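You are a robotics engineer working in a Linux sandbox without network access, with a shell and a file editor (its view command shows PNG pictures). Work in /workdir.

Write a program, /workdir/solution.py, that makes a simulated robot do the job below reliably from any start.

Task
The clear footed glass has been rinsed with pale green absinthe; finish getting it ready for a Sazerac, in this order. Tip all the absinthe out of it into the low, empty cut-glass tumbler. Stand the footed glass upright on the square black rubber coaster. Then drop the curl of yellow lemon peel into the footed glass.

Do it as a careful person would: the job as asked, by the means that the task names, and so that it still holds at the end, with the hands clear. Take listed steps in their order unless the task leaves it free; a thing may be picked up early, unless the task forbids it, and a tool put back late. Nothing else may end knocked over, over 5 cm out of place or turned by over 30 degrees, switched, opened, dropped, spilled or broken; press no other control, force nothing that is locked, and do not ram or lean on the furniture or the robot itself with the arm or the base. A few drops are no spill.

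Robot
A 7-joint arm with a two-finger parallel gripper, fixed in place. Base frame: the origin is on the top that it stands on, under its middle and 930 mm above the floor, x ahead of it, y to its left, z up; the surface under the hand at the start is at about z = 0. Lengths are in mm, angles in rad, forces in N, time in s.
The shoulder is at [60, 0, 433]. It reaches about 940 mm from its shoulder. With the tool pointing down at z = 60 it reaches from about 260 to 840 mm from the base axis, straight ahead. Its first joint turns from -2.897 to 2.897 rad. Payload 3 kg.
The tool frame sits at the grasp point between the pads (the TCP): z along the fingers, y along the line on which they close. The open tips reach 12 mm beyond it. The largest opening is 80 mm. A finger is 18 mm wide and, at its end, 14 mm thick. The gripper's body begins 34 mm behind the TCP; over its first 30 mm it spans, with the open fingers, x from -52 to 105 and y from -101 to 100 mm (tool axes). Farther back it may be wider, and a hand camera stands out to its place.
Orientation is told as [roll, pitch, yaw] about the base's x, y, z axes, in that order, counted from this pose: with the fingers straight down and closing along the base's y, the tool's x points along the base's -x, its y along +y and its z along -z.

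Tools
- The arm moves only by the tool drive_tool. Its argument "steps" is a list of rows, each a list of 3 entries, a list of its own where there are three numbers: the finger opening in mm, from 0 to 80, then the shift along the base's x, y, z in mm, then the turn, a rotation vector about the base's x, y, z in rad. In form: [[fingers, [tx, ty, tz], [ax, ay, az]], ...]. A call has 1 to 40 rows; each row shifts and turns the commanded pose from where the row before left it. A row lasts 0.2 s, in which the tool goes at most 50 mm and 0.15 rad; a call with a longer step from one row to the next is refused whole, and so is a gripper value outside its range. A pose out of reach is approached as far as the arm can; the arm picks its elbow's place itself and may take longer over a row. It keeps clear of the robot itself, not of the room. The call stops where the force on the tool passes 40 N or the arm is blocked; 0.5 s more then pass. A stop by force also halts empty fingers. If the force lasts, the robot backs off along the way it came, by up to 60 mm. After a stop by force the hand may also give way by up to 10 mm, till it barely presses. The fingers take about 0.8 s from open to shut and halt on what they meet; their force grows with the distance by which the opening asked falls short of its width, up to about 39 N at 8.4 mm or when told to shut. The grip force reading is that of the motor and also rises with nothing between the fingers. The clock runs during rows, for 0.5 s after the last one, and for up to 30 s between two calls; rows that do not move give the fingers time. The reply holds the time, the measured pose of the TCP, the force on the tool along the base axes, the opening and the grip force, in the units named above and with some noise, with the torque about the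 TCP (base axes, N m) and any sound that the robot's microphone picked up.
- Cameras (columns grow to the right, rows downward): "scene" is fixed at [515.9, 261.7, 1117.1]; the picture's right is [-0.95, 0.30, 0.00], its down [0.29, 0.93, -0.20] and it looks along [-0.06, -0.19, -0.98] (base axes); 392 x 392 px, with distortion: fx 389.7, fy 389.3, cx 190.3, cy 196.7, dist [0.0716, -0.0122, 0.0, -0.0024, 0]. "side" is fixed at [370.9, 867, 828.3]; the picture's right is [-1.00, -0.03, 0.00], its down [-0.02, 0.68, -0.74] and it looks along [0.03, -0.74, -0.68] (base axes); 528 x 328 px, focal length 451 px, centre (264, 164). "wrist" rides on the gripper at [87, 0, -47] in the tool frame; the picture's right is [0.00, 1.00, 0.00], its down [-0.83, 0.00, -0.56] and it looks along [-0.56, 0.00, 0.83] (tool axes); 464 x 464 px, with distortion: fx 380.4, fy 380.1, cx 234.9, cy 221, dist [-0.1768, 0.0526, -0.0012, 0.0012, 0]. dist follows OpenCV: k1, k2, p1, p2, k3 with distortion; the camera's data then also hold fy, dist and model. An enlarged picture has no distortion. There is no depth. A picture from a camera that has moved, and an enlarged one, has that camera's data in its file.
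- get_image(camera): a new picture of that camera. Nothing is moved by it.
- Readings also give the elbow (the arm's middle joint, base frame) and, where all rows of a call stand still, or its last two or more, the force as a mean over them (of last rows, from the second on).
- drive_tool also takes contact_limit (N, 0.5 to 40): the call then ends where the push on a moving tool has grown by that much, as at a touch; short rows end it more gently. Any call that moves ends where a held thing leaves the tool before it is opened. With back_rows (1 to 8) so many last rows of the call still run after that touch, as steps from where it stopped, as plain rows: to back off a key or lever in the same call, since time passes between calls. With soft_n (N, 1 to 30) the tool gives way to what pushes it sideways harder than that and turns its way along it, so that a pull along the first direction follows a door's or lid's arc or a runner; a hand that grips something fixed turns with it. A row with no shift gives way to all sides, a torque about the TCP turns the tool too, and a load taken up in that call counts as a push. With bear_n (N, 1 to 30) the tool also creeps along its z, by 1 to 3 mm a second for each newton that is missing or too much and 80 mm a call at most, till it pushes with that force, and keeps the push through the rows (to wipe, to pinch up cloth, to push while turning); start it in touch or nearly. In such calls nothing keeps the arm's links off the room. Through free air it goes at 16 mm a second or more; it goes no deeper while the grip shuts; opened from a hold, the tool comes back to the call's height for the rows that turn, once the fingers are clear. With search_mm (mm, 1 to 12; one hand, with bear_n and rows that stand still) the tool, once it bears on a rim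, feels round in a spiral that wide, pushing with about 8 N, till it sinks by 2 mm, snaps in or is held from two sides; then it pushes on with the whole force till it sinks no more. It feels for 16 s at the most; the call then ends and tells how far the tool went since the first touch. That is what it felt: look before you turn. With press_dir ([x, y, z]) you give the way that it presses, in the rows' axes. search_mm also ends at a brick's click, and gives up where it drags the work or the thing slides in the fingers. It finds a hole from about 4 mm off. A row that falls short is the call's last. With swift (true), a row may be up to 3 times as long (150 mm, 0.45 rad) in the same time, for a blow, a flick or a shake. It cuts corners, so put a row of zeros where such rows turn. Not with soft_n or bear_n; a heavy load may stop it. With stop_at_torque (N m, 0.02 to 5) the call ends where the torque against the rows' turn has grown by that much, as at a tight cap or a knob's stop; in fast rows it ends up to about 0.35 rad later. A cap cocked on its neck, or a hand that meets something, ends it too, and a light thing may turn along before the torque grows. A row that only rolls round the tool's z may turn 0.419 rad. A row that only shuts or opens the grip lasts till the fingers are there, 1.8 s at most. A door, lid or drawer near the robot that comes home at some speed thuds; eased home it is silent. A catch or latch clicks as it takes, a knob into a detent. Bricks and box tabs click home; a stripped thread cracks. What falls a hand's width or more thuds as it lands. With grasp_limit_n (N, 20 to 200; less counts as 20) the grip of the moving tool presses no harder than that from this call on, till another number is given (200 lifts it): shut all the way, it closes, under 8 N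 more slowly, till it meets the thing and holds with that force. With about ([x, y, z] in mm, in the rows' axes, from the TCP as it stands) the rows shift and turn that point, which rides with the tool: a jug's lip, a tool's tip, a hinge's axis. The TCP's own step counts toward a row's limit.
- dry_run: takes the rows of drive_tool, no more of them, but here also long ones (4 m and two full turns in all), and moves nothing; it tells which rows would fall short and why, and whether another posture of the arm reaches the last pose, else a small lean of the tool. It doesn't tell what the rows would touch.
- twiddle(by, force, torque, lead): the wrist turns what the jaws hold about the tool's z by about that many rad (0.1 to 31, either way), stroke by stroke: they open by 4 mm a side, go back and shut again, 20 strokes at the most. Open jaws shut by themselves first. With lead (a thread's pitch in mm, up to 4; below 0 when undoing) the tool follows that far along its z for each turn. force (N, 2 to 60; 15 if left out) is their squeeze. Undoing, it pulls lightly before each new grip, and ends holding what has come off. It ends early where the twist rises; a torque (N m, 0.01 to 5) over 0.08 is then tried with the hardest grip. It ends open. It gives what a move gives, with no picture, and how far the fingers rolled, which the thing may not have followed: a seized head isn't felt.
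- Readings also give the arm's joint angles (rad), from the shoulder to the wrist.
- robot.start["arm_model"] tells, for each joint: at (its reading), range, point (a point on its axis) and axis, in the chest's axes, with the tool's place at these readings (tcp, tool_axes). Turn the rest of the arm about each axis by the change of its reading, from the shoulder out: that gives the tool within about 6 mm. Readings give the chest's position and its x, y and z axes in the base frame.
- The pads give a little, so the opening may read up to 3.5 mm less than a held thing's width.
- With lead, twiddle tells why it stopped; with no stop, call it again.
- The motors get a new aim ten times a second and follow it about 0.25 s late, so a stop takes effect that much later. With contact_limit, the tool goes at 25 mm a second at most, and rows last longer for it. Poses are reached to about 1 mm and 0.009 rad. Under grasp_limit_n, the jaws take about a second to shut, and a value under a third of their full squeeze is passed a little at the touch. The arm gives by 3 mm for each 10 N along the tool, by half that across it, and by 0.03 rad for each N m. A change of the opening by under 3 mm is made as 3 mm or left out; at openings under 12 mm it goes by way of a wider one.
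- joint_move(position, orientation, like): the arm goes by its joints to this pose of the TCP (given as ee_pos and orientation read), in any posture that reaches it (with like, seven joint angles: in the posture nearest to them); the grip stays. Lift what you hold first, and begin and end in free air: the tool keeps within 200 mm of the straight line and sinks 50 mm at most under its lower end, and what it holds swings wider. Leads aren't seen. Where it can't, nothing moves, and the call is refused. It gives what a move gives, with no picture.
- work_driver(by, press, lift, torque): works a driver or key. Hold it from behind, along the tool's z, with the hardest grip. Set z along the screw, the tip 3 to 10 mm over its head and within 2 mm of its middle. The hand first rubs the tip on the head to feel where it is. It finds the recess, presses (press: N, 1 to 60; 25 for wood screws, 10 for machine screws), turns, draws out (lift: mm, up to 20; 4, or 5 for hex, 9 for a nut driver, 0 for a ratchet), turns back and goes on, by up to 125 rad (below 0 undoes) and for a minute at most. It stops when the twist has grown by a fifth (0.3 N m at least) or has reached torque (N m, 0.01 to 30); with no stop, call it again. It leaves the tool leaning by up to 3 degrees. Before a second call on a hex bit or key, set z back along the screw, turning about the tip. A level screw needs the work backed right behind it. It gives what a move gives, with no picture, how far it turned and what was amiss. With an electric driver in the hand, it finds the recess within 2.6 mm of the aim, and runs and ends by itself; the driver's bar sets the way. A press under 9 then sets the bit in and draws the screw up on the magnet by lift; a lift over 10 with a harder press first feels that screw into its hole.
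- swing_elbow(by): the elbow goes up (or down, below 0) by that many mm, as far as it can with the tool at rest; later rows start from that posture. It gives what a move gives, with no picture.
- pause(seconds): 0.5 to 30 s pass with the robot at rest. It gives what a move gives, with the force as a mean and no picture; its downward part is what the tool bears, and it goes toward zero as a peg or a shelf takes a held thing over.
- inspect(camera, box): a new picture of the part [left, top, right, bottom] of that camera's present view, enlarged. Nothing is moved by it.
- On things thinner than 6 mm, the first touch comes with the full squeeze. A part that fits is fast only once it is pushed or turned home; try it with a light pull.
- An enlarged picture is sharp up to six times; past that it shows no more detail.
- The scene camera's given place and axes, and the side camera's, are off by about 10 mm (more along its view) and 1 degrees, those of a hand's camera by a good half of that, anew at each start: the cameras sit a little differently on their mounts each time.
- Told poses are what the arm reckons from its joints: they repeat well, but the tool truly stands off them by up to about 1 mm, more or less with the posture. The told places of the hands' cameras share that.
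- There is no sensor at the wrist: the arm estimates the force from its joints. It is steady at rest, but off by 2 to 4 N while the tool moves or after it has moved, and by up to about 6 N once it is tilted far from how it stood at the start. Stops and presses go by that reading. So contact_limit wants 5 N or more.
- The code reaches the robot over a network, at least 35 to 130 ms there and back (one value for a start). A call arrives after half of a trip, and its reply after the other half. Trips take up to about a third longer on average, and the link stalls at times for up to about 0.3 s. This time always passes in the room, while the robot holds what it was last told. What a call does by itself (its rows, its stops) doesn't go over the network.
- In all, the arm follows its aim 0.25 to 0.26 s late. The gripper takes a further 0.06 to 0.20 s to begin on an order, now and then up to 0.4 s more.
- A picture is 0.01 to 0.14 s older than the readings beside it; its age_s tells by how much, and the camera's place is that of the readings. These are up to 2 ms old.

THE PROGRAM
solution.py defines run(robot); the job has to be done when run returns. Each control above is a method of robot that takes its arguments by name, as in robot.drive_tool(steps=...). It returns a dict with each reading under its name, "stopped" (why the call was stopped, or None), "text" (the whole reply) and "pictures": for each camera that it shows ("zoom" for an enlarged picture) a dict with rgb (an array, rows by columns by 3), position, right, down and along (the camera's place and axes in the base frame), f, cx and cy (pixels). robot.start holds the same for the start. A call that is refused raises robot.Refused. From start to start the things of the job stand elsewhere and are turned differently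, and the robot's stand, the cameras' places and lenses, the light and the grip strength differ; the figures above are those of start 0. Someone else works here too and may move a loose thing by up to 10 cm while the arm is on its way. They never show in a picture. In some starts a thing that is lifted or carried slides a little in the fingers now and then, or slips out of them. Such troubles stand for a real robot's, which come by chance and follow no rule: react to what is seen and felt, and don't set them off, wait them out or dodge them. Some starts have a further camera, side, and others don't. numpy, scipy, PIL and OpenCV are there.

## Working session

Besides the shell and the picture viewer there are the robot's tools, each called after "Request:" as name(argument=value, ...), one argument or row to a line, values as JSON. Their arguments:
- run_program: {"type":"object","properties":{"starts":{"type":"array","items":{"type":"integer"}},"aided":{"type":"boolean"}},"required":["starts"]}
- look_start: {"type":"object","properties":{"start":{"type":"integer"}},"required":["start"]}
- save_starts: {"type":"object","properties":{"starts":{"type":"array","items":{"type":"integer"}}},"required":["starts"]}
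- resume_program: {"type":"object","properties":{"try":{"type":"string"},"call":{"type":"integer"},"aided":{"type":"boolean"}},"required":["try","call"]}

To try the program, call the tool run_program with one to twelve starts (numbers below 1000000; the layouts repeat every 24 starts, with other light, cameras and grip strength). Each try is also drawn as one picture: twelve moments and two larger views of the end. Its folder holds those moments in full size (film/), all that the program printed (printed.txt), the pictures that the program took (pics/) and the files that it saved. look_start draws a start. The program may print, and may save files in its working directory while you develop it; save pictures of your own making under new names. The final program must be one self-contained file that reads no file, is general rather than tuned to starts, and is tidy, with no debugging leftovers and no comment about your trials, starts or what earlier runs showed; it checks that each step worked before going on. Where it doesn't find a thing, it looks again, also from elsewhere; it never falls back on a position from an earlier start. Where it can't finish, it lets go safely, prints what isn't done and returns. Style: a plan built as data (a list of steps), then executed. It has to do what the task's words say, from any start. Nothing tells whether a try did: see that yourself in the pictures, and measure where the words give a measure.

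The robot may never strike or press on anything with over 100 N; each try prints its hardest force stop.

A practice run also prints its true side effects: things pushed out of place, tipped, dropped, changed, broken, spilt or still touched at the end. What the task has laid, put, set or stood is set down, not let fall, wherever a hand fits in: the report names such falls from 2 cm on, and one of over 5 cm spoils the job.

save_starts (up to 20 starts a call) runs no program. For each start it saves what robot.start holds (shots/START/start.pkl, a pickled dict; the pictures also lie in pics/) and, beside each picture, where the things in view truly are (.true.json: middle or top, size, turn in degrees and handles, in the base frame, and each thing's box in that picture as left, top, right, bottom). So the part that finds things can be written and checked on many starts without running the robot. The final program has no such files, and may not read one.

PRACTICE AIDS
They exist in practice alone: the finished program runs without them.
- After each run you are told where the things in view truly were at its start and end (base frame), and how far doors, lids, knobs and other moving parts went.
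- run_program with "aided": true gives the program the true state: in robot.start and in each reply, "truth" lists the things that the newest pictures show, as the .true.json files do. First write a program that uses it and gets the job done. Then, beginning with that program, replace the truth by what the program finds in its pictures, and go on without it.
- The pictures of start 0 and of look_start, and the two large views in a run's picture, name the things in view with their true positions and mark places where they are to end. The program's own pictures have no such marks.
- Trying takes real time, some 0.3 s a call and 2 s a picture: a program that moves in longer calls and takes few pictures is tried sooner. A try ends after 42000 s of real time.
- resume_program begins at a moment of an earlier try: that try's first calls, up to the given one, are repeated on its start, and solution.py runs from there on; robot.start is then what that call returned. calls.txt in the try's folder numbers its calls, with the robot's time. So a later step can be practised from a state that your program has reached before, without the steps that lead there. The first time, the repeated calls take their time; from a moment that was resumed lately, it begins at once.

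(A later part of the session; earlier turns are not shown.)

View /workdir/pics/m.png

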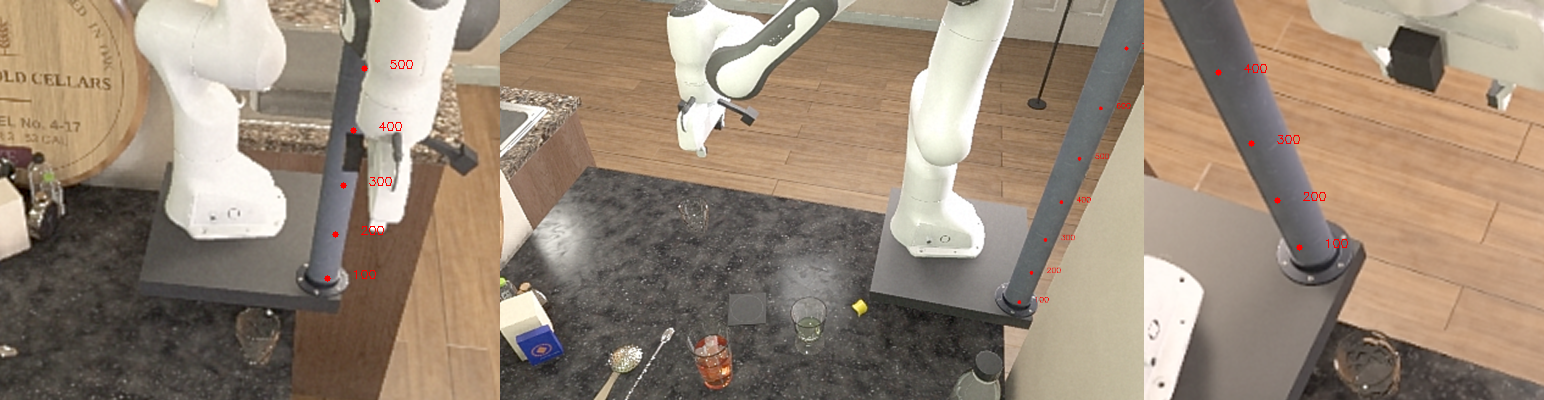

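```bash
cd /workdir && wc -l dev/*.py && cat dev/plan.py
```

```text
   229 dev/arm.py
   180 dev/body.py
    18 dev/build.py
    30 dev/collect1.py
    15 dev/data.py
     3 dev/dev_solution.py
     4 dev/ed.py
    20 dev/exp_peel.py
    27 dev/faults.py
  1456 dev/final_v1.py
  1475 dev/final_v3.py
    17 dev/grips.py
    45 dev/hx.py
   408 dev/job.py
    45 dev/kin.py
    14 dev/lastpics.py
    36 dev/logged.py
    12 dev/mont.py
   276 dev/plan.py
    16 dev/rec.py
    10 dev/rel.py
    11 dev/rim.py
    22 dev/room.py
    11 dev/show.py
    41 dev/sq.py
    13 dev/t1.py
    18 dev/t10.py
     9 dev/t11.py
    32 dev/t12.py
    11 dev/t13.py
    21 dev/t14.py
    41 dev/t15.py
    13 dev/t16.py
    20 dev/t2.py
    17 dev/t3.py
    17 dev/t4.py
    15 dev/t5.py
     8 dev/t6.py
    14 dev/t7.py
    23 dev/t8.py
    18 dev/t9.py
    16 dev/t_map.py
    36 dev/t_rim.py
    14 dev/t_rim2.py
    26 dev/tplan.py
   399 dev/vis.py
  5202 total
from arm import *

# ---------------------------------------------------------------- paths

GLASS_HEIGHT, GRIP_HEIGHT = 116.0, 76.0
GLASS_PROFILE = [(0, 34), (52, 31), (85, 35), (GLASS_HEIGHT, GLASS.radius)]  # height, radius
BOWL_WIDTHS = [(22, 24), (30, 40), (40, 53), (50, 59.5), (76, 67.3), (GLASS_HEIGHT, 75.8)]  # height, width
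STAND_OFF = 55.0
HOVER_HEIGHT = 110.0
CARRY_HEIGHT = 175.0
# Tilt of the glass, how far forward of sideways it tilts, how far its lip is short of the tumbler's middle, and the lip's height.
POUR_PROFILE = np.array([(0, 80, 66, GLASS_HEIGHT + CARRY_HEIGHT), (8, 80, 65, 240), (18, 80, 64, 200), (29, 80, 63, 168),
                         (40, 80, 62, 145), (42, 66, 47, 139), (46, 52, 32, 132), (51, 39, 21, 126), (57, 29, 15, 120),
                         (64, 25, 12, 116), (70, 25, 11, 113), (78, 25, 9, 109), (86, 25, 7, 106), (95, 25, 5, 104),
                         (105, 25, 2, 104), (115, 25, 0, 106)], float)
PEEK = 4  # at this row no liquid leaves yet, and the hand's camera sees the tumbler over the rim
PEEL_OPENING = 52.0
PEEL_GRIPS = (12.0, 8.0, 5.0)  # a pinch that didn't hold is followed by a closer one
DROP_HEIGHT = GLASS.top + 19
LOOK_HEIGHT = 440.0
NO_WAY = 1000.0
SLACKS = (0, 8, 16)  # by how much the padded shapes may overlap things, where there is no roomier way

# A leg is a path of tool poses, the spheres that ride with the tool on it, and the things that these may touch.
Leg = namedtuple("Leg", "path load touching")
# A stage offers ways, one in each row, with a handicap each; `legs` makes the legs for start poses and ways.
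Stage = namedtuple("Stage", "ways handicap legs")


def options(*ranges):
    """All combinations of the ranges' values, one in each row."""
    return np.array(list(itertools.product(*ranges)), float)


def glass_grip(height=GRIP_HEIGHT):
    """The tool as seen from the middle of the glass's foot, when it holds the bowl at this height."""
    return shift([-5.5, 0, height]) @ POINTING_LEVEL


def glass_spheres(grip):
    """The fingers and points on the glass that they hold, in the tool frame."""
    angle = np.radians(np.arange(0, 360, 40))
    points = np.concatenate([vector(r * np.cos(angle), r * np.sin(angle), z) for z, r in GLASS_PROFILE])
    return np.r_[finger_spheres(70), np.c_[carried(np.linalg.inv(grip), points), np.zeros(len(points))]]


def raised(pose, by):
    return shift(vector(0, 0, by)) @ pose


def backed(pose, by):
    return pose @ shift(vector(0, 0, -np.asarray(by)))


def facing(pose):
    """The direction in which a pose's x axis points, in degrees."""
    return np.degrees(np.arctan2(pose[..., 1, 0], pose[..., 0, 0]))


def upright(xy, z, direction):
    return shift(vector(xy[..., 0], xy[..., 1], z)) @ about(Z, direction)


def carry_path(glass, goal, swing):
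    """The upright glass's way round the shoulder to a goal, on which it turns by about `swing` more than its bearing."""
    ends = [place_of(glass)[..., None, :], place_of(goal)[..., None, :]]
    share = np.linspace(0, 1, 13)
    angle = (1 - share) * bearing(ends[0]) + share * bearing(ends[1])
    radius = sum(w * np.linalg.norm((end - SHOULDER)[..., :2], axis=-1) for w, end in zip((1 - share, share), ends))
    xy = SHOULDER[:2] + radius[..., None] * np.stack([np.cos(np.radians(angle)), np.sin(np.radians(angle))], -1)
    total = swing + angle[..., -1] - angle[..., 0]
    total = total + (facing(goal) - facing(glass) - total + 180) % 360 - 180
    across = upright(xy, CARRY_HEIGHT, facing(glass)[..., None] + share * total[..., None])
    return chain(line(glass, across[..., 0, :, :], 2), across[..., 1:, :, :])


def swung(glass, xy, swing):
    """The direction that the glass faces at xy after a carry with this swing."""
    return facing(glass) + bearing(xy) - bearing(place_of(glass)) + swing


def pick_legs(grasp):
    """To the hover before the glass, down, in, and up with the glass."""
    ready, fingers = backed(grasp, STAND_OFF), finger_spheres(80)
    hover = raised(backed(ready, 25), HOVER_HEIGHT)
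    return [Leg(hover[..., None, :, :], fingers, ()), Leg(line(hover, ready, 4), fingers, ()),
            Leg(line(ready, grasp, 2), fingers, (GLASS,)), Leg(line(grasp, raised(grasp, CARRY_HEIGHT), 4), fingers, (GLASS,))]


def pick_stage(xy, level):
    ways = options(np.arange(0, 360, 10))
    return Stage(ways, np.zeros(len(ways)), lambda _, way: pick_legs(upright(xy, level, way[..., 0]) @ glass_grip()))


def tipping(xy, direction, side):
    """Poses of the glass as it leans forward and then tips to one side, with its lip over the mouth of the tumbler at xy."""
    tilt, skew, short, lip = POUR_PROFILE.T
    direction, side = np.asarray(direction)[..., None], np.asarray(side)[..., None]
    return (upright(xy, lip, direction - side * skew) @ shift(vector(0, -side * short, 0)) @ about(X, -side * tilt)
            @ shift(vector(0, -side * GLASS.radius, -GLASS_HEIGHT)) @ about(Z, side * skew))


def pour_stage(grip, xy):
    def legs(pose, way):
        glass, load = pose @ np.linalg.inv(grip), glass_spheres(grip)
        tipped = tipping(xy, swung(glass, xy, way[..., 0]), way[..., 1])
        return [Leg(carry_path(glass, tipped[..., 0, :, :], way[..., 0]) @ grip, load, (GLASS,)),
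                Leg(tipped[..., 1:, :, :] @ grip, load, (GLASS,)), Leg(tipped[..., -2::-2, :, :] @ grip, load, (GLASS,))]

    ways = options(np.arange(-200, 201, 20), (-1, 1))
    return Stage(ways, np.abs(ways[:, 0]) / 500, legs)


def set_down_legs(glass, grip):
    """Down till the glass stands in this pose, away from it with open fingers, and up."""
    away = glass @ shift([-STAND_OFF, 0, 0]) @ grip
    return [Leg(line(raised(glass, CARRY_HEIGHT), glass, 4) @ grip, finger_spheres(70), (GLASS,)),
            Leg(line(glass @ grip, away, 2), finger_spheres(80), (GLASS,)),
            Leg(line(away, raised(away, HOVER_HEIGHT), 3), finger_spheres(80), (GLASS,))]


def place_stage(grip, xy, level):
    def legs(pose, way):
        glass = pose @ np.linalg.inv(grip)
        standing = upright(xy, level, swung(glass, xy, way[..., 0]))
        return [Leg(carry_path(glass, standing, way[..., 0]) @ grip, glass_spheres(grip), (GLASS,))] + set_down_legs(standing, grip)

    ways = options(np.arange(-200, 201, 8))
    return Stage(ways, np.abs(ways[:, 0]) / 150, legs)


def leaning(xy, z, direction, tilt):
    """The tool pointing down at a point, or leaning with its camera on top."""
    return upright(xy, z, direction) @ POINTING_DOWN @ about(Y, tilt)


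def pinch_pose(xy, way):
    """The tool at the peel, its fingertips just clear of the counter."""
    direction, tilt = way[..., 0], way[..., 1]
    return leaning(xy, 2.5 + 12 * np.cos(np.radians(tilt)) + 8.5 * np.sin(np.radians(tilt)), direction, tilt)


def pinch_legs(pinch):
    """To the hover over the peel, near to it, onto it, and back."""
    hover, near, fingers = backed(pinch, 150), backed(pinch, 50), finger_spheres(PEEL_OPENING)
    return [Leg(hover[..., None, :, :], fingers, ()), Leg(line(hover, near, 3), fingers, ()),
            Leg(line(near, pinch, 2), fingers, (PEEL, COASTER)), Leg(line(pinch, hover, 3), fingers, (PEEL, COASTER))]


def pinch_stage(xy, across):
    ways = options(across + np.arange(0, 360, 10), (0, 15, 30, 42, 52))
    handicap = ways[:, 1] / 40 + 1.5 * np.cos(np.radians(ways[:, 0] - across)) ** 2
    return Stage(ways, handicap, lambda _, way: pinch_legs(pinch_pose(xy, way)))


def drop_legs(drop):
    """To the hover over the glass, down to its rim, and back."""
    hover = raised(drop, 100)
    return [Leg(hover[..., None, :, :], finger_spheres(40), (PEEL,)), Leg(line(hover, drop, 3), finger_spheres(40), (PEEL,)),
            Leg(line(drop, hover, 2), finger_spheres(40), (PEEL,))]


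def drop_stage(xy):
    ways = options(np.arange(0, 360, 15), (0, 15, 30))
    return Stage(ways, ways[:, 1] / 30, lambda _, way: drop_legs(leaning(xy, DROP_HEIGHT, way[..., 0], way[..., 1])))


def look_pose(xy, aside, spin):
    """The tool, high over everything, with its camera looking at xy from one side."""
    frame = upright(SHOULDER, LOOK_HEIGHT, bearing(xy))
    eye = carried(frame, [[np.clip(np.linalg.norm(xy - SHOULDER[:2]) - 90, 300, 500), aside, 0]])[0]
    along = np.r_[xy, 40] - eye
    along -= frame[:3, 0] * min(along @ frame[:3, 0] + 40, 0)
    camera = Rot.align_vectors([along / np.linalg.norm(along), (frame @ about(Z, spin))[:3, 0]], [Z, Y], [np.inf, 1])[0]
    return shift(eye) @ turn(camera.as_rotvec()) @ np.linalg.inv(CAMERA_ON_TOOL)


def best_of(cost, groups, count):
    """The cheapest drivable entries, the best one of each group only."""
    order = np.argsort(cost)
    order = order[cost[order] < NO_WAY]
    _, firsts = np.unique(groups[order], axis=0, return_index=True)
    return order[np.sort(firsts)][:count]


class Planner:
    """Rates and picks ways for the arm: lower is better, and NO_WAY or more can't be driven."""

    def __init__(self, arm, room):
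        self.arm, self.room, self.slack = arm, room, 0
        self.shunned = []  # postures in which the arm has met something

    def gap(self, joints, load, touching=()):
        centres, radii = self.arm.spheres(joints, load)
        gaps = self.room.gaps(centres, radii, touching)
        body = len(radii) - len(load)
        above = 2 * (centres[..., :body, 2] - radii[:body])
        return np.minimum(gaps.min(-1), above.min(-1))

    def strain(self, joints, load, touching=()):
        """The cost of postures: nearness to things, joint limits and shunned postures, and an elbow that is low or far back."""
        gap = self.gap(joints, load, touching)
        spare = np.minimum(joints - self.arm.low, self.arm.high - joints).min(-1)
        elbow = self.arm.elbow(joints)
        cost = 10 * np.exp(-np.maximum(gap, -20) / 14) + 5 * np.exp(-spare / 0.12)
        cost += (np.maximum(600 - elbow[..., 2], 0) / 200) ** 2 + (np.maximum(-0.3 - joints[..., 1], 0) / 0.3) ** 2
        cost += sum(12 * np.exp(-np.sum((joints - shunned) ** 2, -1) / 0.4) for shunned in self.shunned)
        return cost + NO_WAY * ((gap < -self.slack) | (spare < 0.04))

    def rate(self, joints, legs):
        """The cost of driving the legs from these postures, and the postures at the end."""
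        cost, joints = np.zeros(len(joints)), joints.copy()
        for leg in legs:
            live = cost < NO_WAY
            if live.any():
                postures, miss = self.arm.track(joints[live], np.broadcast_to(leg.path, live.shape + leg.path.shape[-3:])[live])
                travel = np.abs(np.diff(postures, axis=1, prepend=joints[live, None])).max(-1)
                part = 0.15 * travel.sum(1) + NO_WAY * ((miss > 1.5) | (travel.max(1) > 0.7))
                part[part < NO_WAY] += self.strain(postures[part < NO_WAY], leg.load, leg.touching).max(1, initial=0)
                cost[live] += part
                joints[live] = postures[:, -1]
        return cost, joints

    def postures(self, poses):
        """Postures that reach the poses, with the elbow and wrist in several places, and which pose each reaches."""
        seeds = options(range(len(poses)), (-0.9, -0.45, 0, 0.45, 0.9), (-2, 0, 2))
        index, swivel, wrist = seeds[:, 0].astype(int), seeds[:, 1], seeds[:, 2]
        goal = poses[index]
        joints = np.tile([0, 0.5, 0, 2.2, 0, 1.3, 0], (len(seeds), 1))
        joints[:, 0], joints[:, 2], joints[:, 4] = np.radians(bearing(place_of(backed(goal, 200)))) + swivel, -swivel, wrist
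        seeded = self.arm.pose(joints)
        joints[:, 6] = (np.sum(seeded[:, :3, 2] * turn_between(seeded, goal), -1) + 3.9) % (2 * np.pi) - 3.9
        joints, miss = self.arm.solve(np.clip(joints, self.arm.low, self.arm.high), goal, 25)
        keep = best_of(miss + NO_WAY * (miss > 0.5), np.c_[index, np.round(joints / 0.4)], len(joints))
        return joints[keep], index[keep]

    def roomiest(self, search, *arguments):
        """What a search finds with the least slack."""
        for self.slack in SLACKS:
            found = search(*arguments)
            if found:
                break
        return found

    def routes(self, stages, joints=None):
        """Start postures and ways for the first stage from which all stages can be driven, the best first.

        With no joints given, the arm may start in any posture at the first stage's first pose."""
        first = stages[0]
        if joints is None:
            starts, ways = self.postures(first.legs(None, first.ways)[0].path[:, 0])
        else:
            starts, ways = np.tile(joints, (len(first.ways), 1)), np.arange(len(first.ways))
        cost, ends = self.rate(starts, first.legs(self.arm.pose(starts), first.ways[ways]))
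        cost, origin = cost + first.handicap[ways], np.arange(len(starts))
        for stage in stages[1:]:
            kept = best_of(cost, np.round(ends[:, [0, 2, 4, 6]] / 0.45), 24)
            if not len(kept):
                return []
            before, way = options(kept, range(len(stage.ways))).astype(int).T
            more, ends = self.rate(ends[before], stage.legs(self.arm.pose(ends[before]), stage.ways[way]))
            cost, origin = cost[before] + more + stage.handicap[way], origin[before]
        return [(starts[k], first.ways[ways[k]], c) for k, c in zip(origin[best_of(cost, origin, 6)], cost[best_of(cost, origin, 6)])]

    def transits(self, start, goal, load, touching):
        """Joint paths between two postures, straight or by way of two others, the best first."""
        noise = np.random.default_rng(0).normal(0, 1, (240, 2, 7)) * np.linspace(0, 0.5, 240)[:, None, None]
        noise[..., 1] -= np.abs(noise[..., 0])
        vias = np.clip(start + np.array([[0.25], [0.75]]) * (goal - start) + noise, self.arm.low + 0.1, self.arm.high - 0.1)
        corners = np.concatenate([np.tile(start, (240, 1, 1)), vias, np.tile(goal, (240, 1, 1))], 1)
        steps = np.diff(corners, axis=1)
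        fine = (corners[:, :3, None] + steps[:, :, None] * np.linspace(0.1, 1, 10)[:, None]).reshape(240, -1, 7)
        strain = self.strain(fine, load, touching)
        cost = strain.max(1) + 2 * strain.mean(1) + np.linalg.norm(steps, axis=-1).sum(1)
        cost += 6 * np.exp(-self.gap(fine[:, 3:-4], load, touching).min(1) / 35)
        return [corners[k] if k else corners[0, ::3] for k in np.argsort(cost)[:5] if strain[k].max() < NO_WAY]
```

```bash
cd /workdir && cat dev/arm.py dev/body.py
```

```text
import itertools
from collections import namedtuple

import numpy as np
from scipy import ndimage
from scipy.spatial.transform import Rotation as Rot

from vis import *

# ---------------------------------------------------------------- poses (4 x 4 matrices, in any batch shape)

X, Y, Z = np.eye(3)


def vector(x, y, z):
    return np.stack(np.broadcast_arrays(x, y, z), -1).astype(float)


def shift(offset):
    offset = np.asarray(offset, float)
    pose = np.tile(np.eye(4), offset.shape[:-1] + (1, 1))
    pose[..., :3, 3] = offset
    return pose


def turn(rotation_vector):
    rotation_vector = np.asarray(rotation_vector, float)
    batch = rotation_vector.shape[:-1]
    pose = shift(np.zeros(batch + (3,)))
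    pose[..., :3, :3] = Rot.from_rotvec(rotation_vector.reshape(-1, 3)).as_matrix().reshape(batch + (3, 3))
    return pose


def about(axis, degrees):
    return turn(np.radians(degrees)[..., None] * axis)


def turn_between(a, b):
    """The rotation vector, in base axes, that takes pose a's axes to pose b's."""
    change = b[..., :3, :3] @ np.swapaxes(a[..., :3, :3], -1, -2)
    return Rot.from_matrix(change.reshape(-1, 3, 3)).as_rotvec().reshape(change.shape[:-1])


def place_of(pose):
    return pose[..., :3, 3]


def carried(pose, points):
    """Points given in a pose's own axes, in the base frame."""
    return np.asarray(points) @ np.swapaxes(pose[..., :3, :3], -1, -2) + place_of(pose)[..., None, :]


def apart(a, b):
    """The distance between two points as seen from above."""
    return np.linalg.norm(a[..., :2] - b[..., :2], axis=-1)


def bearing(point):
    """Direction of a point as seen from the shoulder, in degrees."""
    return np.degrees(np.arctan2(point[..., 1] - SHOULDER[1], point[..., 0] - SHOULDER[0]))


def blend(a, b, share):
    """The pose that lies a share of the straight way from a to b."""
    share = np.asarray(share, float)[..., None]
    place = place_of(a) + share * (place_of(b) - place_of(a))
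    return shift(place) @ turn(share * turn_between(a, b)) @ shift(-place_of(a)) @ a


def line(a, b, count):
    """Poses on the straight way from a to b; they are counted along the axis before the matrices."""
    return blend(a[..., None, :, :], b[..., None, :, :], np.arange(1, count + 1) / count)


def chain(*paths):
    batch = np.broadcast_shapes(*(p.shape[:-3] for p in paths))
    return np.concatenate([np.broadcast_to(p, batch + p.shape[-3:]) for p in paths], -3)


def last(path):
    return path[..., -1, :, :]


# ---------------------------------------------------------------- the robot's shape

SHOULDER = np.array([60.0, 0.0, 433.0])
POINTING_DOWN = about(Y, 180)
POINTING_LEVEL = about(Y, -90) @ about(X, 180)
CAMERA_ON_TOOL = shift([87, 0, -47]) @ about(Y, -34.2) @ about(Z, 90)
PLATE = np.array([[-198, -130, 62], [147, 216, 100]])
STAND_COLUMNS = [(-165, 168, 30, 1500), (0, 0, 125, 100), (60, 0, 85, 500), (-20, 0, 90, 240)]  # x, y, radius, top

# Spheres (x, y, z, radius) of the links after joints 3, 5, 6 and 7, from the shoulder, with all joints at zero.
LINK_SPHERES = {
    2: [(0, 0, 230, 62), (80, 45, 316, 62), (80, -45, 316, 62)],
    4: [(0, 0, 420, 62), (0, 0, 480, 60), (0, 50, 520, 50), (0, 82, 570, 34), (0, 90, 615, 36), (0, 88, 655, 42),
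        (0, 55, 700, 55), (0, 82, 700, 52)],
    5: [(0, -5, 700, 52), (-45, 0, 700, 52), (-88, 0, 678, 50), (-88, 0, 715, 50), (-88, 0, 745, 48)],
    6: [(-88, 0, 775, 46), (-88, -50, 783, 27), (-88, -72, 783, 22), (-88, 55, 805, 14)],
}
# Spheres of the gripper's body and of the camera with its stalk, in the tool frame.
HAND_SPHERES = np.array(
    [(x, y, -47, 13) for x in (-9, 9) for y in range(-88, 89, 22)]
    + [(0, y, -76, 23) for y in (-80, -53, -26, 26, 53, 80)] + [(0, 0, -80, 31), (0, 95, -98, 12)]
    + [(-42, y, z, 11) for y in (-6, 6) for z in (-49, -66)]
    + [(x, 0, -101 + 0.42 * x, 7) for x in (35, 50, 65, 78)]
    + [(*carried(CAMERA_ON_TOOL, [[x, y, z]])[0], 8) for x in (-7, 7) for y in (-7, 7) for z in (-9, -22)], float)


def finger_spheres(opening):
    return np.array([(0, side * (opening / 2 + out), z, radius)
                     for side in (-1, 1) for out, z, radius in ((6, 3, 9), (12, -14, 11), (14, -28, 12))], float)


class Arm:
    """Kinematics for many postures at once."""

    def __init__(self, start):
        model, chest = start["arm_model"], np.array(start["chest position"])
        self.rest = np.array(model["at"])
        self.low, self.high = np.array(model["range"]).T
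        self.points = np.array(model["point"]) + chest
        self.axes = np.array(model["axis"]) / np.linalg.norm(model["axis"], axis=1, keepdims=True)
        self.tool = shift(model["tcp"] + chest) @ turn(Rot.from_matrix(np.array(model["tool_axes"]).T).as_rotvec())
        self.unfold = np.linalg.inv(self.links(np.zeros(7))) @ shift(SHOULDER)

    def links(self, joints):
        """How each link has moved from the rest posture."""
        moves = shift(self.points) @ turn((joints - self.rest)[..., None] * self.axes) @ shift(-self.points)
        return np.stack(list(itertools.accumulate(np.moveaxis(moves, -3, 0), np.matmul)), -3)

    def pose(self, joints):
        return last(self.links(joints)) @ self.tool

    def elbow(self, joints):
        return carried(self.links(joints)[..., 2, :, :], self.points[3:4])[..., 0, :]

    def solve(self, joints, goal, rounds):
        """Joints that reach the goal with the least motion, as the robot itself picks them, and the miss in mm."""
        for done in range(rounds + 1):
            links = self.links(joints)
            pose = last(links) @ self.tool
            error = np.concatenate([(place_of(goal) - place_of(pose)) / 1000, turn_between(pose, goal)], -1)
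            if done == rounds:
                return joints, np.linalg.norm(error * [1000, 1000, 1000, 200, 200, 200], axis=-1)
            axes = (links[..., :3, :3] @ self.axes[..., None])[..., 0]
            points = (links[..., :3, :3] @ self.points[..., None])[..., 0] + place_of(links)
            effect = np.concatenate([np.cross(axes, place_of(pose)[..., None, :] - points) / 1000, axes], -1)
            square = np.swapaxes(effect, -1, -2) @ effect + 2e-4 * np.eye(6)
            step = (effect @ np.linalg.solve(square, error[..., None]))[..., 0]
            step *= 0.4 / np.maximum(np.abs(step).max(-1, keepdims=True), 0.4)
            joints = np.clip(joints + step, self.low + 0.02, self.high - 0.02)

    def track(self, joints, path):
        """The postures along a path of tool poses, and the worst miss."""
        postures, worst = [], 0.0
        for goal in np.moveaxis(path, -3, 0):
            joints, miss = self.solve(joints, goal, 3)
            postures.append(joints)
            worst = np.maximum(worst, miss)
        return np.stack(postures, -2), worst

    def spheres(self, joints, extra):
        """Centres and radii of the spheres of links, hand and further ones that ride with the tool."""
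        links = self.links(joints)
        groups = [(links[..., k, :, :] @ self.unfold[k], np.array(s, float)) for k, s in LINK_SPHERES.items()]
        groups += [(last(links) @ self.tool, s) for s in (HAND_SPHERES, extra)]
        return np.concatenate([carried(pose, s[:, :3]) for pose, s in groups], -2), np.concatenate([s[:, 3] for _, s in groups])


# ---------------------------------------------------------------- the room

UNKNOWN_HEIGHT = 300.0


def outside(across, up):
    """Distance from a solid, given how far a point lies beyond its sides and beyond its top."""
    return np.hypot(np.maximum(across, 0), np.maximum(up, 0)) + np.minimum(np.maximum(across, up), 0)


def column_distance(points, x, y, radius, top):
    return outside(np.hypot(points[..., 0] - x, points[..., 1] - y) - radius, points[..., 2] - top)


def stand_distance(points):
    beyond = np.abs(points - PLATE.mean(0)) - np.ptp(PLATE, axis=0) / 2
    plate = outside(outside(beyond[..., 0], beyond[..., 1]), beyond[..., 2])
    return np.min([plate] + [column_distance(points, *column) for column in STAND_COLUMNS], 0)


class Room:
    """What the arm has to keep clear of: the things of the job, and a height map of everything else."""

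    def __init__(self):
        self.places, self.grid, self.field = {}, None, None

    def map_clutter(self, pictures):
        """Maps what the pictures can't see through, but for specks and for the known things with their shadows."""
        places = np.array(list(self.places.values()))
        grid = Grid((places.min(0) + places.max(0)) / 2, 750, 6)
        heights = carve(pictures, grid, UNKNOWN_HEIGHT)
        shaded = stand_distance(grid.points(80)) < 90
        heights[stand_distance(grid.points(80)) < 25] = 0
        for thing, xy in self.places.items():
            heights[grid.distance(xy) < thing.radius + 15] = 0
            shaded |= grid.distance(xy) < thing.radius + 20 + 0.4 * thing.top
        heights = ndimage.grey_opening(heights, size=(3, 3))
        blobs = ndimage.label(heights > 12)[0]
        self.set_heights(grid, heights * np.isin(blobs, np.setdiff1d(blobs[~shaded], 0)))

    def set_heights(self, grid, heights):
        levels = grid.cell * (np.arange(int((UNKNOWN_HEIGHT + 60) / grid.cell)) + 0.5)
        solid = levels < heights[..., None]
        distance = ndimage.distance_transform_edt(~solid) - 0.5
        self.grid, self.field = grid, (grid.cell * distance).astype(np.float32)

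    def clutter_distance(self, points):
        if self.field is None:
            return points[..., 2] - UNKNOWN_HEIGHT
        cells = (points - np.r_[self.grid.corner, self.grid.cell / 2]) / self.grid.cell
        distance = ndimage.map_coordinates(self.field, np.moveaxis(cells[..., [1, 0, 2]], -1, 0), order=1, mode="nearest")
        return np.maximum(distance, points[..., 2] - UNKNOWN_HEIGHT)

    def gaps(self, centres, radii, touching=()):
        """Room round each sphere. A gap to something whose place is well known counts double."""
        known = [stand_distance(centres)]
        known += [column_distance(centres, *xy, thing.radius, thing.top)
                  for thing, xy in self.places.items() if thing not in touching]
        return np.minimum(2 * (np.min(known, 0) - radii), self.clutter_distance(centres) - radii)
from contextlib import suppress

from plan import *

# ---------------------------------------------------------------- moving and looking

RIM_RADIUS = 36.9
# Spheres that cover the footed glass in a picture, from the middle of its foot.
GLASS_COVER = np.array([(0, 0, z, r) for z, r in ((6, 30), (45, 26), (60, 28), (75, 29.5), (90, 31), (105, 32.5), (116, 34))])


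class Setback(Exception):
    """Something went otherwise than planned."""


def roll_pitch_yaw(pose):
    yaw = facing(pose @ POINTING_DOWN)
    rest = about(Z, -yaw) @ pose @ POINTING_DOWN
    return [float(np.arctan2(-rest[1, 2], rest[1, 1])), float(np.arctan2(-rest[2, 0], rest[0, 0])), float(np.radians(yaw))]


def best_rim(picture, poses):
    """Which of these poses of the footed glass puts its rim best on the lines of a close picture; None if none does."""
    angle = np.radians(np.arange(0, 361, 4))
    rim = vector(RIM_RADIUS * np.cos(angle), RIM_RADIUS * np.sin(angle), GLASS_HEIGHT)
    pixels_per_mm = picture.focal[0] / np.linalg.norm(carried(poses, [GLASS_HEIGHT * Z]).mean(0) - picture.told_place)
    field = line_field(picture.rgb.astype(np.float32), np.ones_like(picture.free, bool), 0.8 * pixels_per_mm)
    pixels, inside = picture.project(carried(poses, rim))
    step = np.diff(pixels[..., 0] + 1j * pixels[..., 1]) + 1e-6
    seen = ndimage.map_coordinates(field, np.moveaxis(pixels[:, 1:, ::-1] + pixels[:, :-1, ::-1], -1, 0) / 2, order=1)
    support = -(np.real(seen * np.conj(step / np.abs(step)) ** 2) * inside[:, 1:]).sum(1) / np.maximum(inside.sum(1), 55)
    best_rim.score = support.max()
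    return np.argmax(support) if support.max() > 0.45 else None


class Hand:
    """Drives the tool and remembers the way back to free air."""

    def __init__(self, robot, planner):
        self.robot, self.planner, self.reading = robot, planner, robot.start
        self.opening, self.trail = 80.0, []
        self.grip = None  # the tool as seen from the footed glass, while it is held

    @property
    def pose(self):
        axes = Rot.from_euler("xyz", self.reading["orientation"]).as_rotvec()
        return shift(self.reading["ee_pos"]) @ turn(axes) @ POINTING_DOWN

    @property
    def glass(self):
        return self.pose @ np.linalg.inv(self.grip)

    @property
    def joints(self):
        return np.array(self.reading["joint angles"])

    @property
    def width(self):
        return self.reading["grip_width"]

    def set_fingers(self, opening):
        self.opening = opening
        self.reading = self.robot.drive_tool(steps=[[opening, [0, 0, 0], [0, 0, 0]]], grasp_limit_n=30)

    def wait(self, seconds):
        self.reading = self.robot.pause(seconds=seconds)

    def run(self, path, speed, turn_rate=0.5, **limits):
        """Follows a path of poses and notes the way; returns why the tool was stopped, or None."""
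        fine = [self.pose]
        for goal in path:
            seconds = max(np.linalg.norm(place_of(goal - fine[-1])) / speed, np.linalg.norm(turn_between(fine[-1], goal)) / turn_rate)
            fine.extend(line(fine[-1], goal, int(np.ceil(seconds / 0.2))) if seconds > 1e-3 else [])
        for first in range(1, len(fine), 40):
            poses = np.array([self.pose] + fine[first:first + 40])
            rows = zip(np.diff(place_of(poses), axis=0), turn_between(poses[:-1], poses[1:]))
            self.reading = self.robot.drive_tool(steps=[[self.opening, a.tolist(), b.tolist()] for a, b in rows], **limits)
            misses = np.linalg.norm(place_of(poses - self.pose), axis=1) + 100 * np.linalg.norm(turn_between(poses, self.pose), axis=1)
            stopped = self.reading["stopped"] or ("it fell short" if misses[-1] > 8 else None)
            self.trail.extend(poses[:np.argmin(misses) if stopped else -1])
            if stopped:
                return stopped
        return None

    def enter(self, path, speed, turn_rate=0.5, **limits):
        """Goes in among the things."""
        stopped = self.run(path, speed, turn_rate, **limits)
        if stopped:
            self.planner.shunned.append(self.joints)
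            raise Setback(f"the hand was stopped ({stopped})")

    def feel(self, path):
        """Goes in slowly, and stops at a touch."""
        self.enter(path, 25, contact_limit=10)

    def move(self, path, speed, **limits):
        """Goes toward or through free air, a way that is never gone back."""
        trail, self.trail = self.trail, []
        try:
            self.enter(path, speed, **limits)
        finally:
            self.trail = trail

    def retrace(self, keep=0):
        """Goes back the way that it came in, but for the first poses of that way."""
        path, self.trail = self.trail[keep:][::-1], self.trail[:keep]
        self.move(path[2::3] + path[-1:], 70)

    def withdraw(self, sink):
        """Lowers the open fingers by so much, backs them out and rises."""
        self.run([raised(self.pose, -sink)], 25, contact_limit=10)
        away, self.trail = backed(self.pose, STAND_OFF), []
        self.move([away], 25, contact_limit=10)
        self.move([raised(away, HOVER_HEIGHT)], 70)

    def travel(self, goal, touching=()):
        """Goes through free air to another posture, in short hops that keep to a clear path."""
        for choice in range(3):
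            ways = self.planner.roomiest(self.planner.transits, self.joints, goal, finger_spheres(self.width), touching)
            for corners in ways[choice:choice + 1]:
                with suppress(self.robot.Refused):
                    for a, b in zip(corners, corners[1:]):
                        for joints in np.linspace(a, b, int(np.abs(b - a).max() / 0.8) + 2)[1:]:
                            self.hop(joints)
                    return
        raise Setback("there is no clear way for the arm")

    def hop(self, joints):
        pose = self.planner.arm.pose(joints)
        self.reading = self.robot.joint_move(position=place_of(pose).tolist(), orientation=roll_pitch_yaw(pose), like=joints.tolist())
        if self.reading["stopped"]:
            raise Setback(f"the arm was stopped ({self.reading['stopped']})")


class Eyes:
    """Takes pictures in which the robot's own body and the glass that it holds are marked as hiding the view."""

    def __init__(self, robot, hand):
        self.robot, self.hand = robot, hand
        self.mounts = {"scene": np.zeros(6), "wrist": np.zeros(6)}
        self.first_pose = hand.pose

    def masked(self, picture):
        arm, joints = self.hand.planner.arm, self.hand.joints
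        picture.hide(*arm.spheres(joints, finger_spheres(self.hand.width)))
        picture.hide(np.linspace(SHOULDER, arm.elbow(joints), 5), [75] * 5)
        return picture if self.hand.grip is None else without_glass(picture, self.hand.glass)

    def model(self, camera):
        """The camera as it stands now, with no new picture."""
        picture = Picture(self.robot.start["pictures"][camera], self.mounts[camera])
        if camera == "wrist":
            change = self.hand.pose @ np.linalg.inv(self.first_pose)
            picture.told_place, picture.told_axes = carried(change, [picture.told_place])[0], change[:3, :3] @ picture.told_axes
        return picture

    def whole(self, camera):
        return self.masked(Picture(self.robot.get_image(camera=camera)["pictures"][camera], self.mounts[camera]))

    def part(self, camera, box):
        return self.robot.inspect(camera=camera, box=[float(edge) for edge in box])["pictures"]["zoom"]

    def zoom(self, camera, point, half):
        """An enlarged picture of what lies within `half` mm of a point."""
        model = self.model(camera)
        size = np.array(model.rgb.shape[1::-1])
        reach = size / size.min() * min(half * model.focal[0] / np.linalg.norm(point - model.told_place), size.min() / 2)
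        middle = np.clip(model.project(point)[0], reach, size - reach)
        return self.masked(Picture(self.part(camera, np.r_[middle - reach, middle + reach]), self.mounts[camera]))

    def mosaic(self, camera, count):
        """The camera's whole view, enlarged piece by piece."""
        whole = self.whole(camera)
        size = np.tile(whole.rgb.shape[1::-1], 2)
        boxes = [np.clip(np.r_[cell, cell + 1] * size / count + [-3, -3, 3, 3], 0, size) for cell in options(range(count), range(count))]
        return self.masked(join_tiles([self.part(camera, box) for box in boxes], whole))


def without_glass(picture, glass):
    return picture.hide(carried(glass, GLASS_COVER[:, :3]), GLASS_COVER[:, 3])
```

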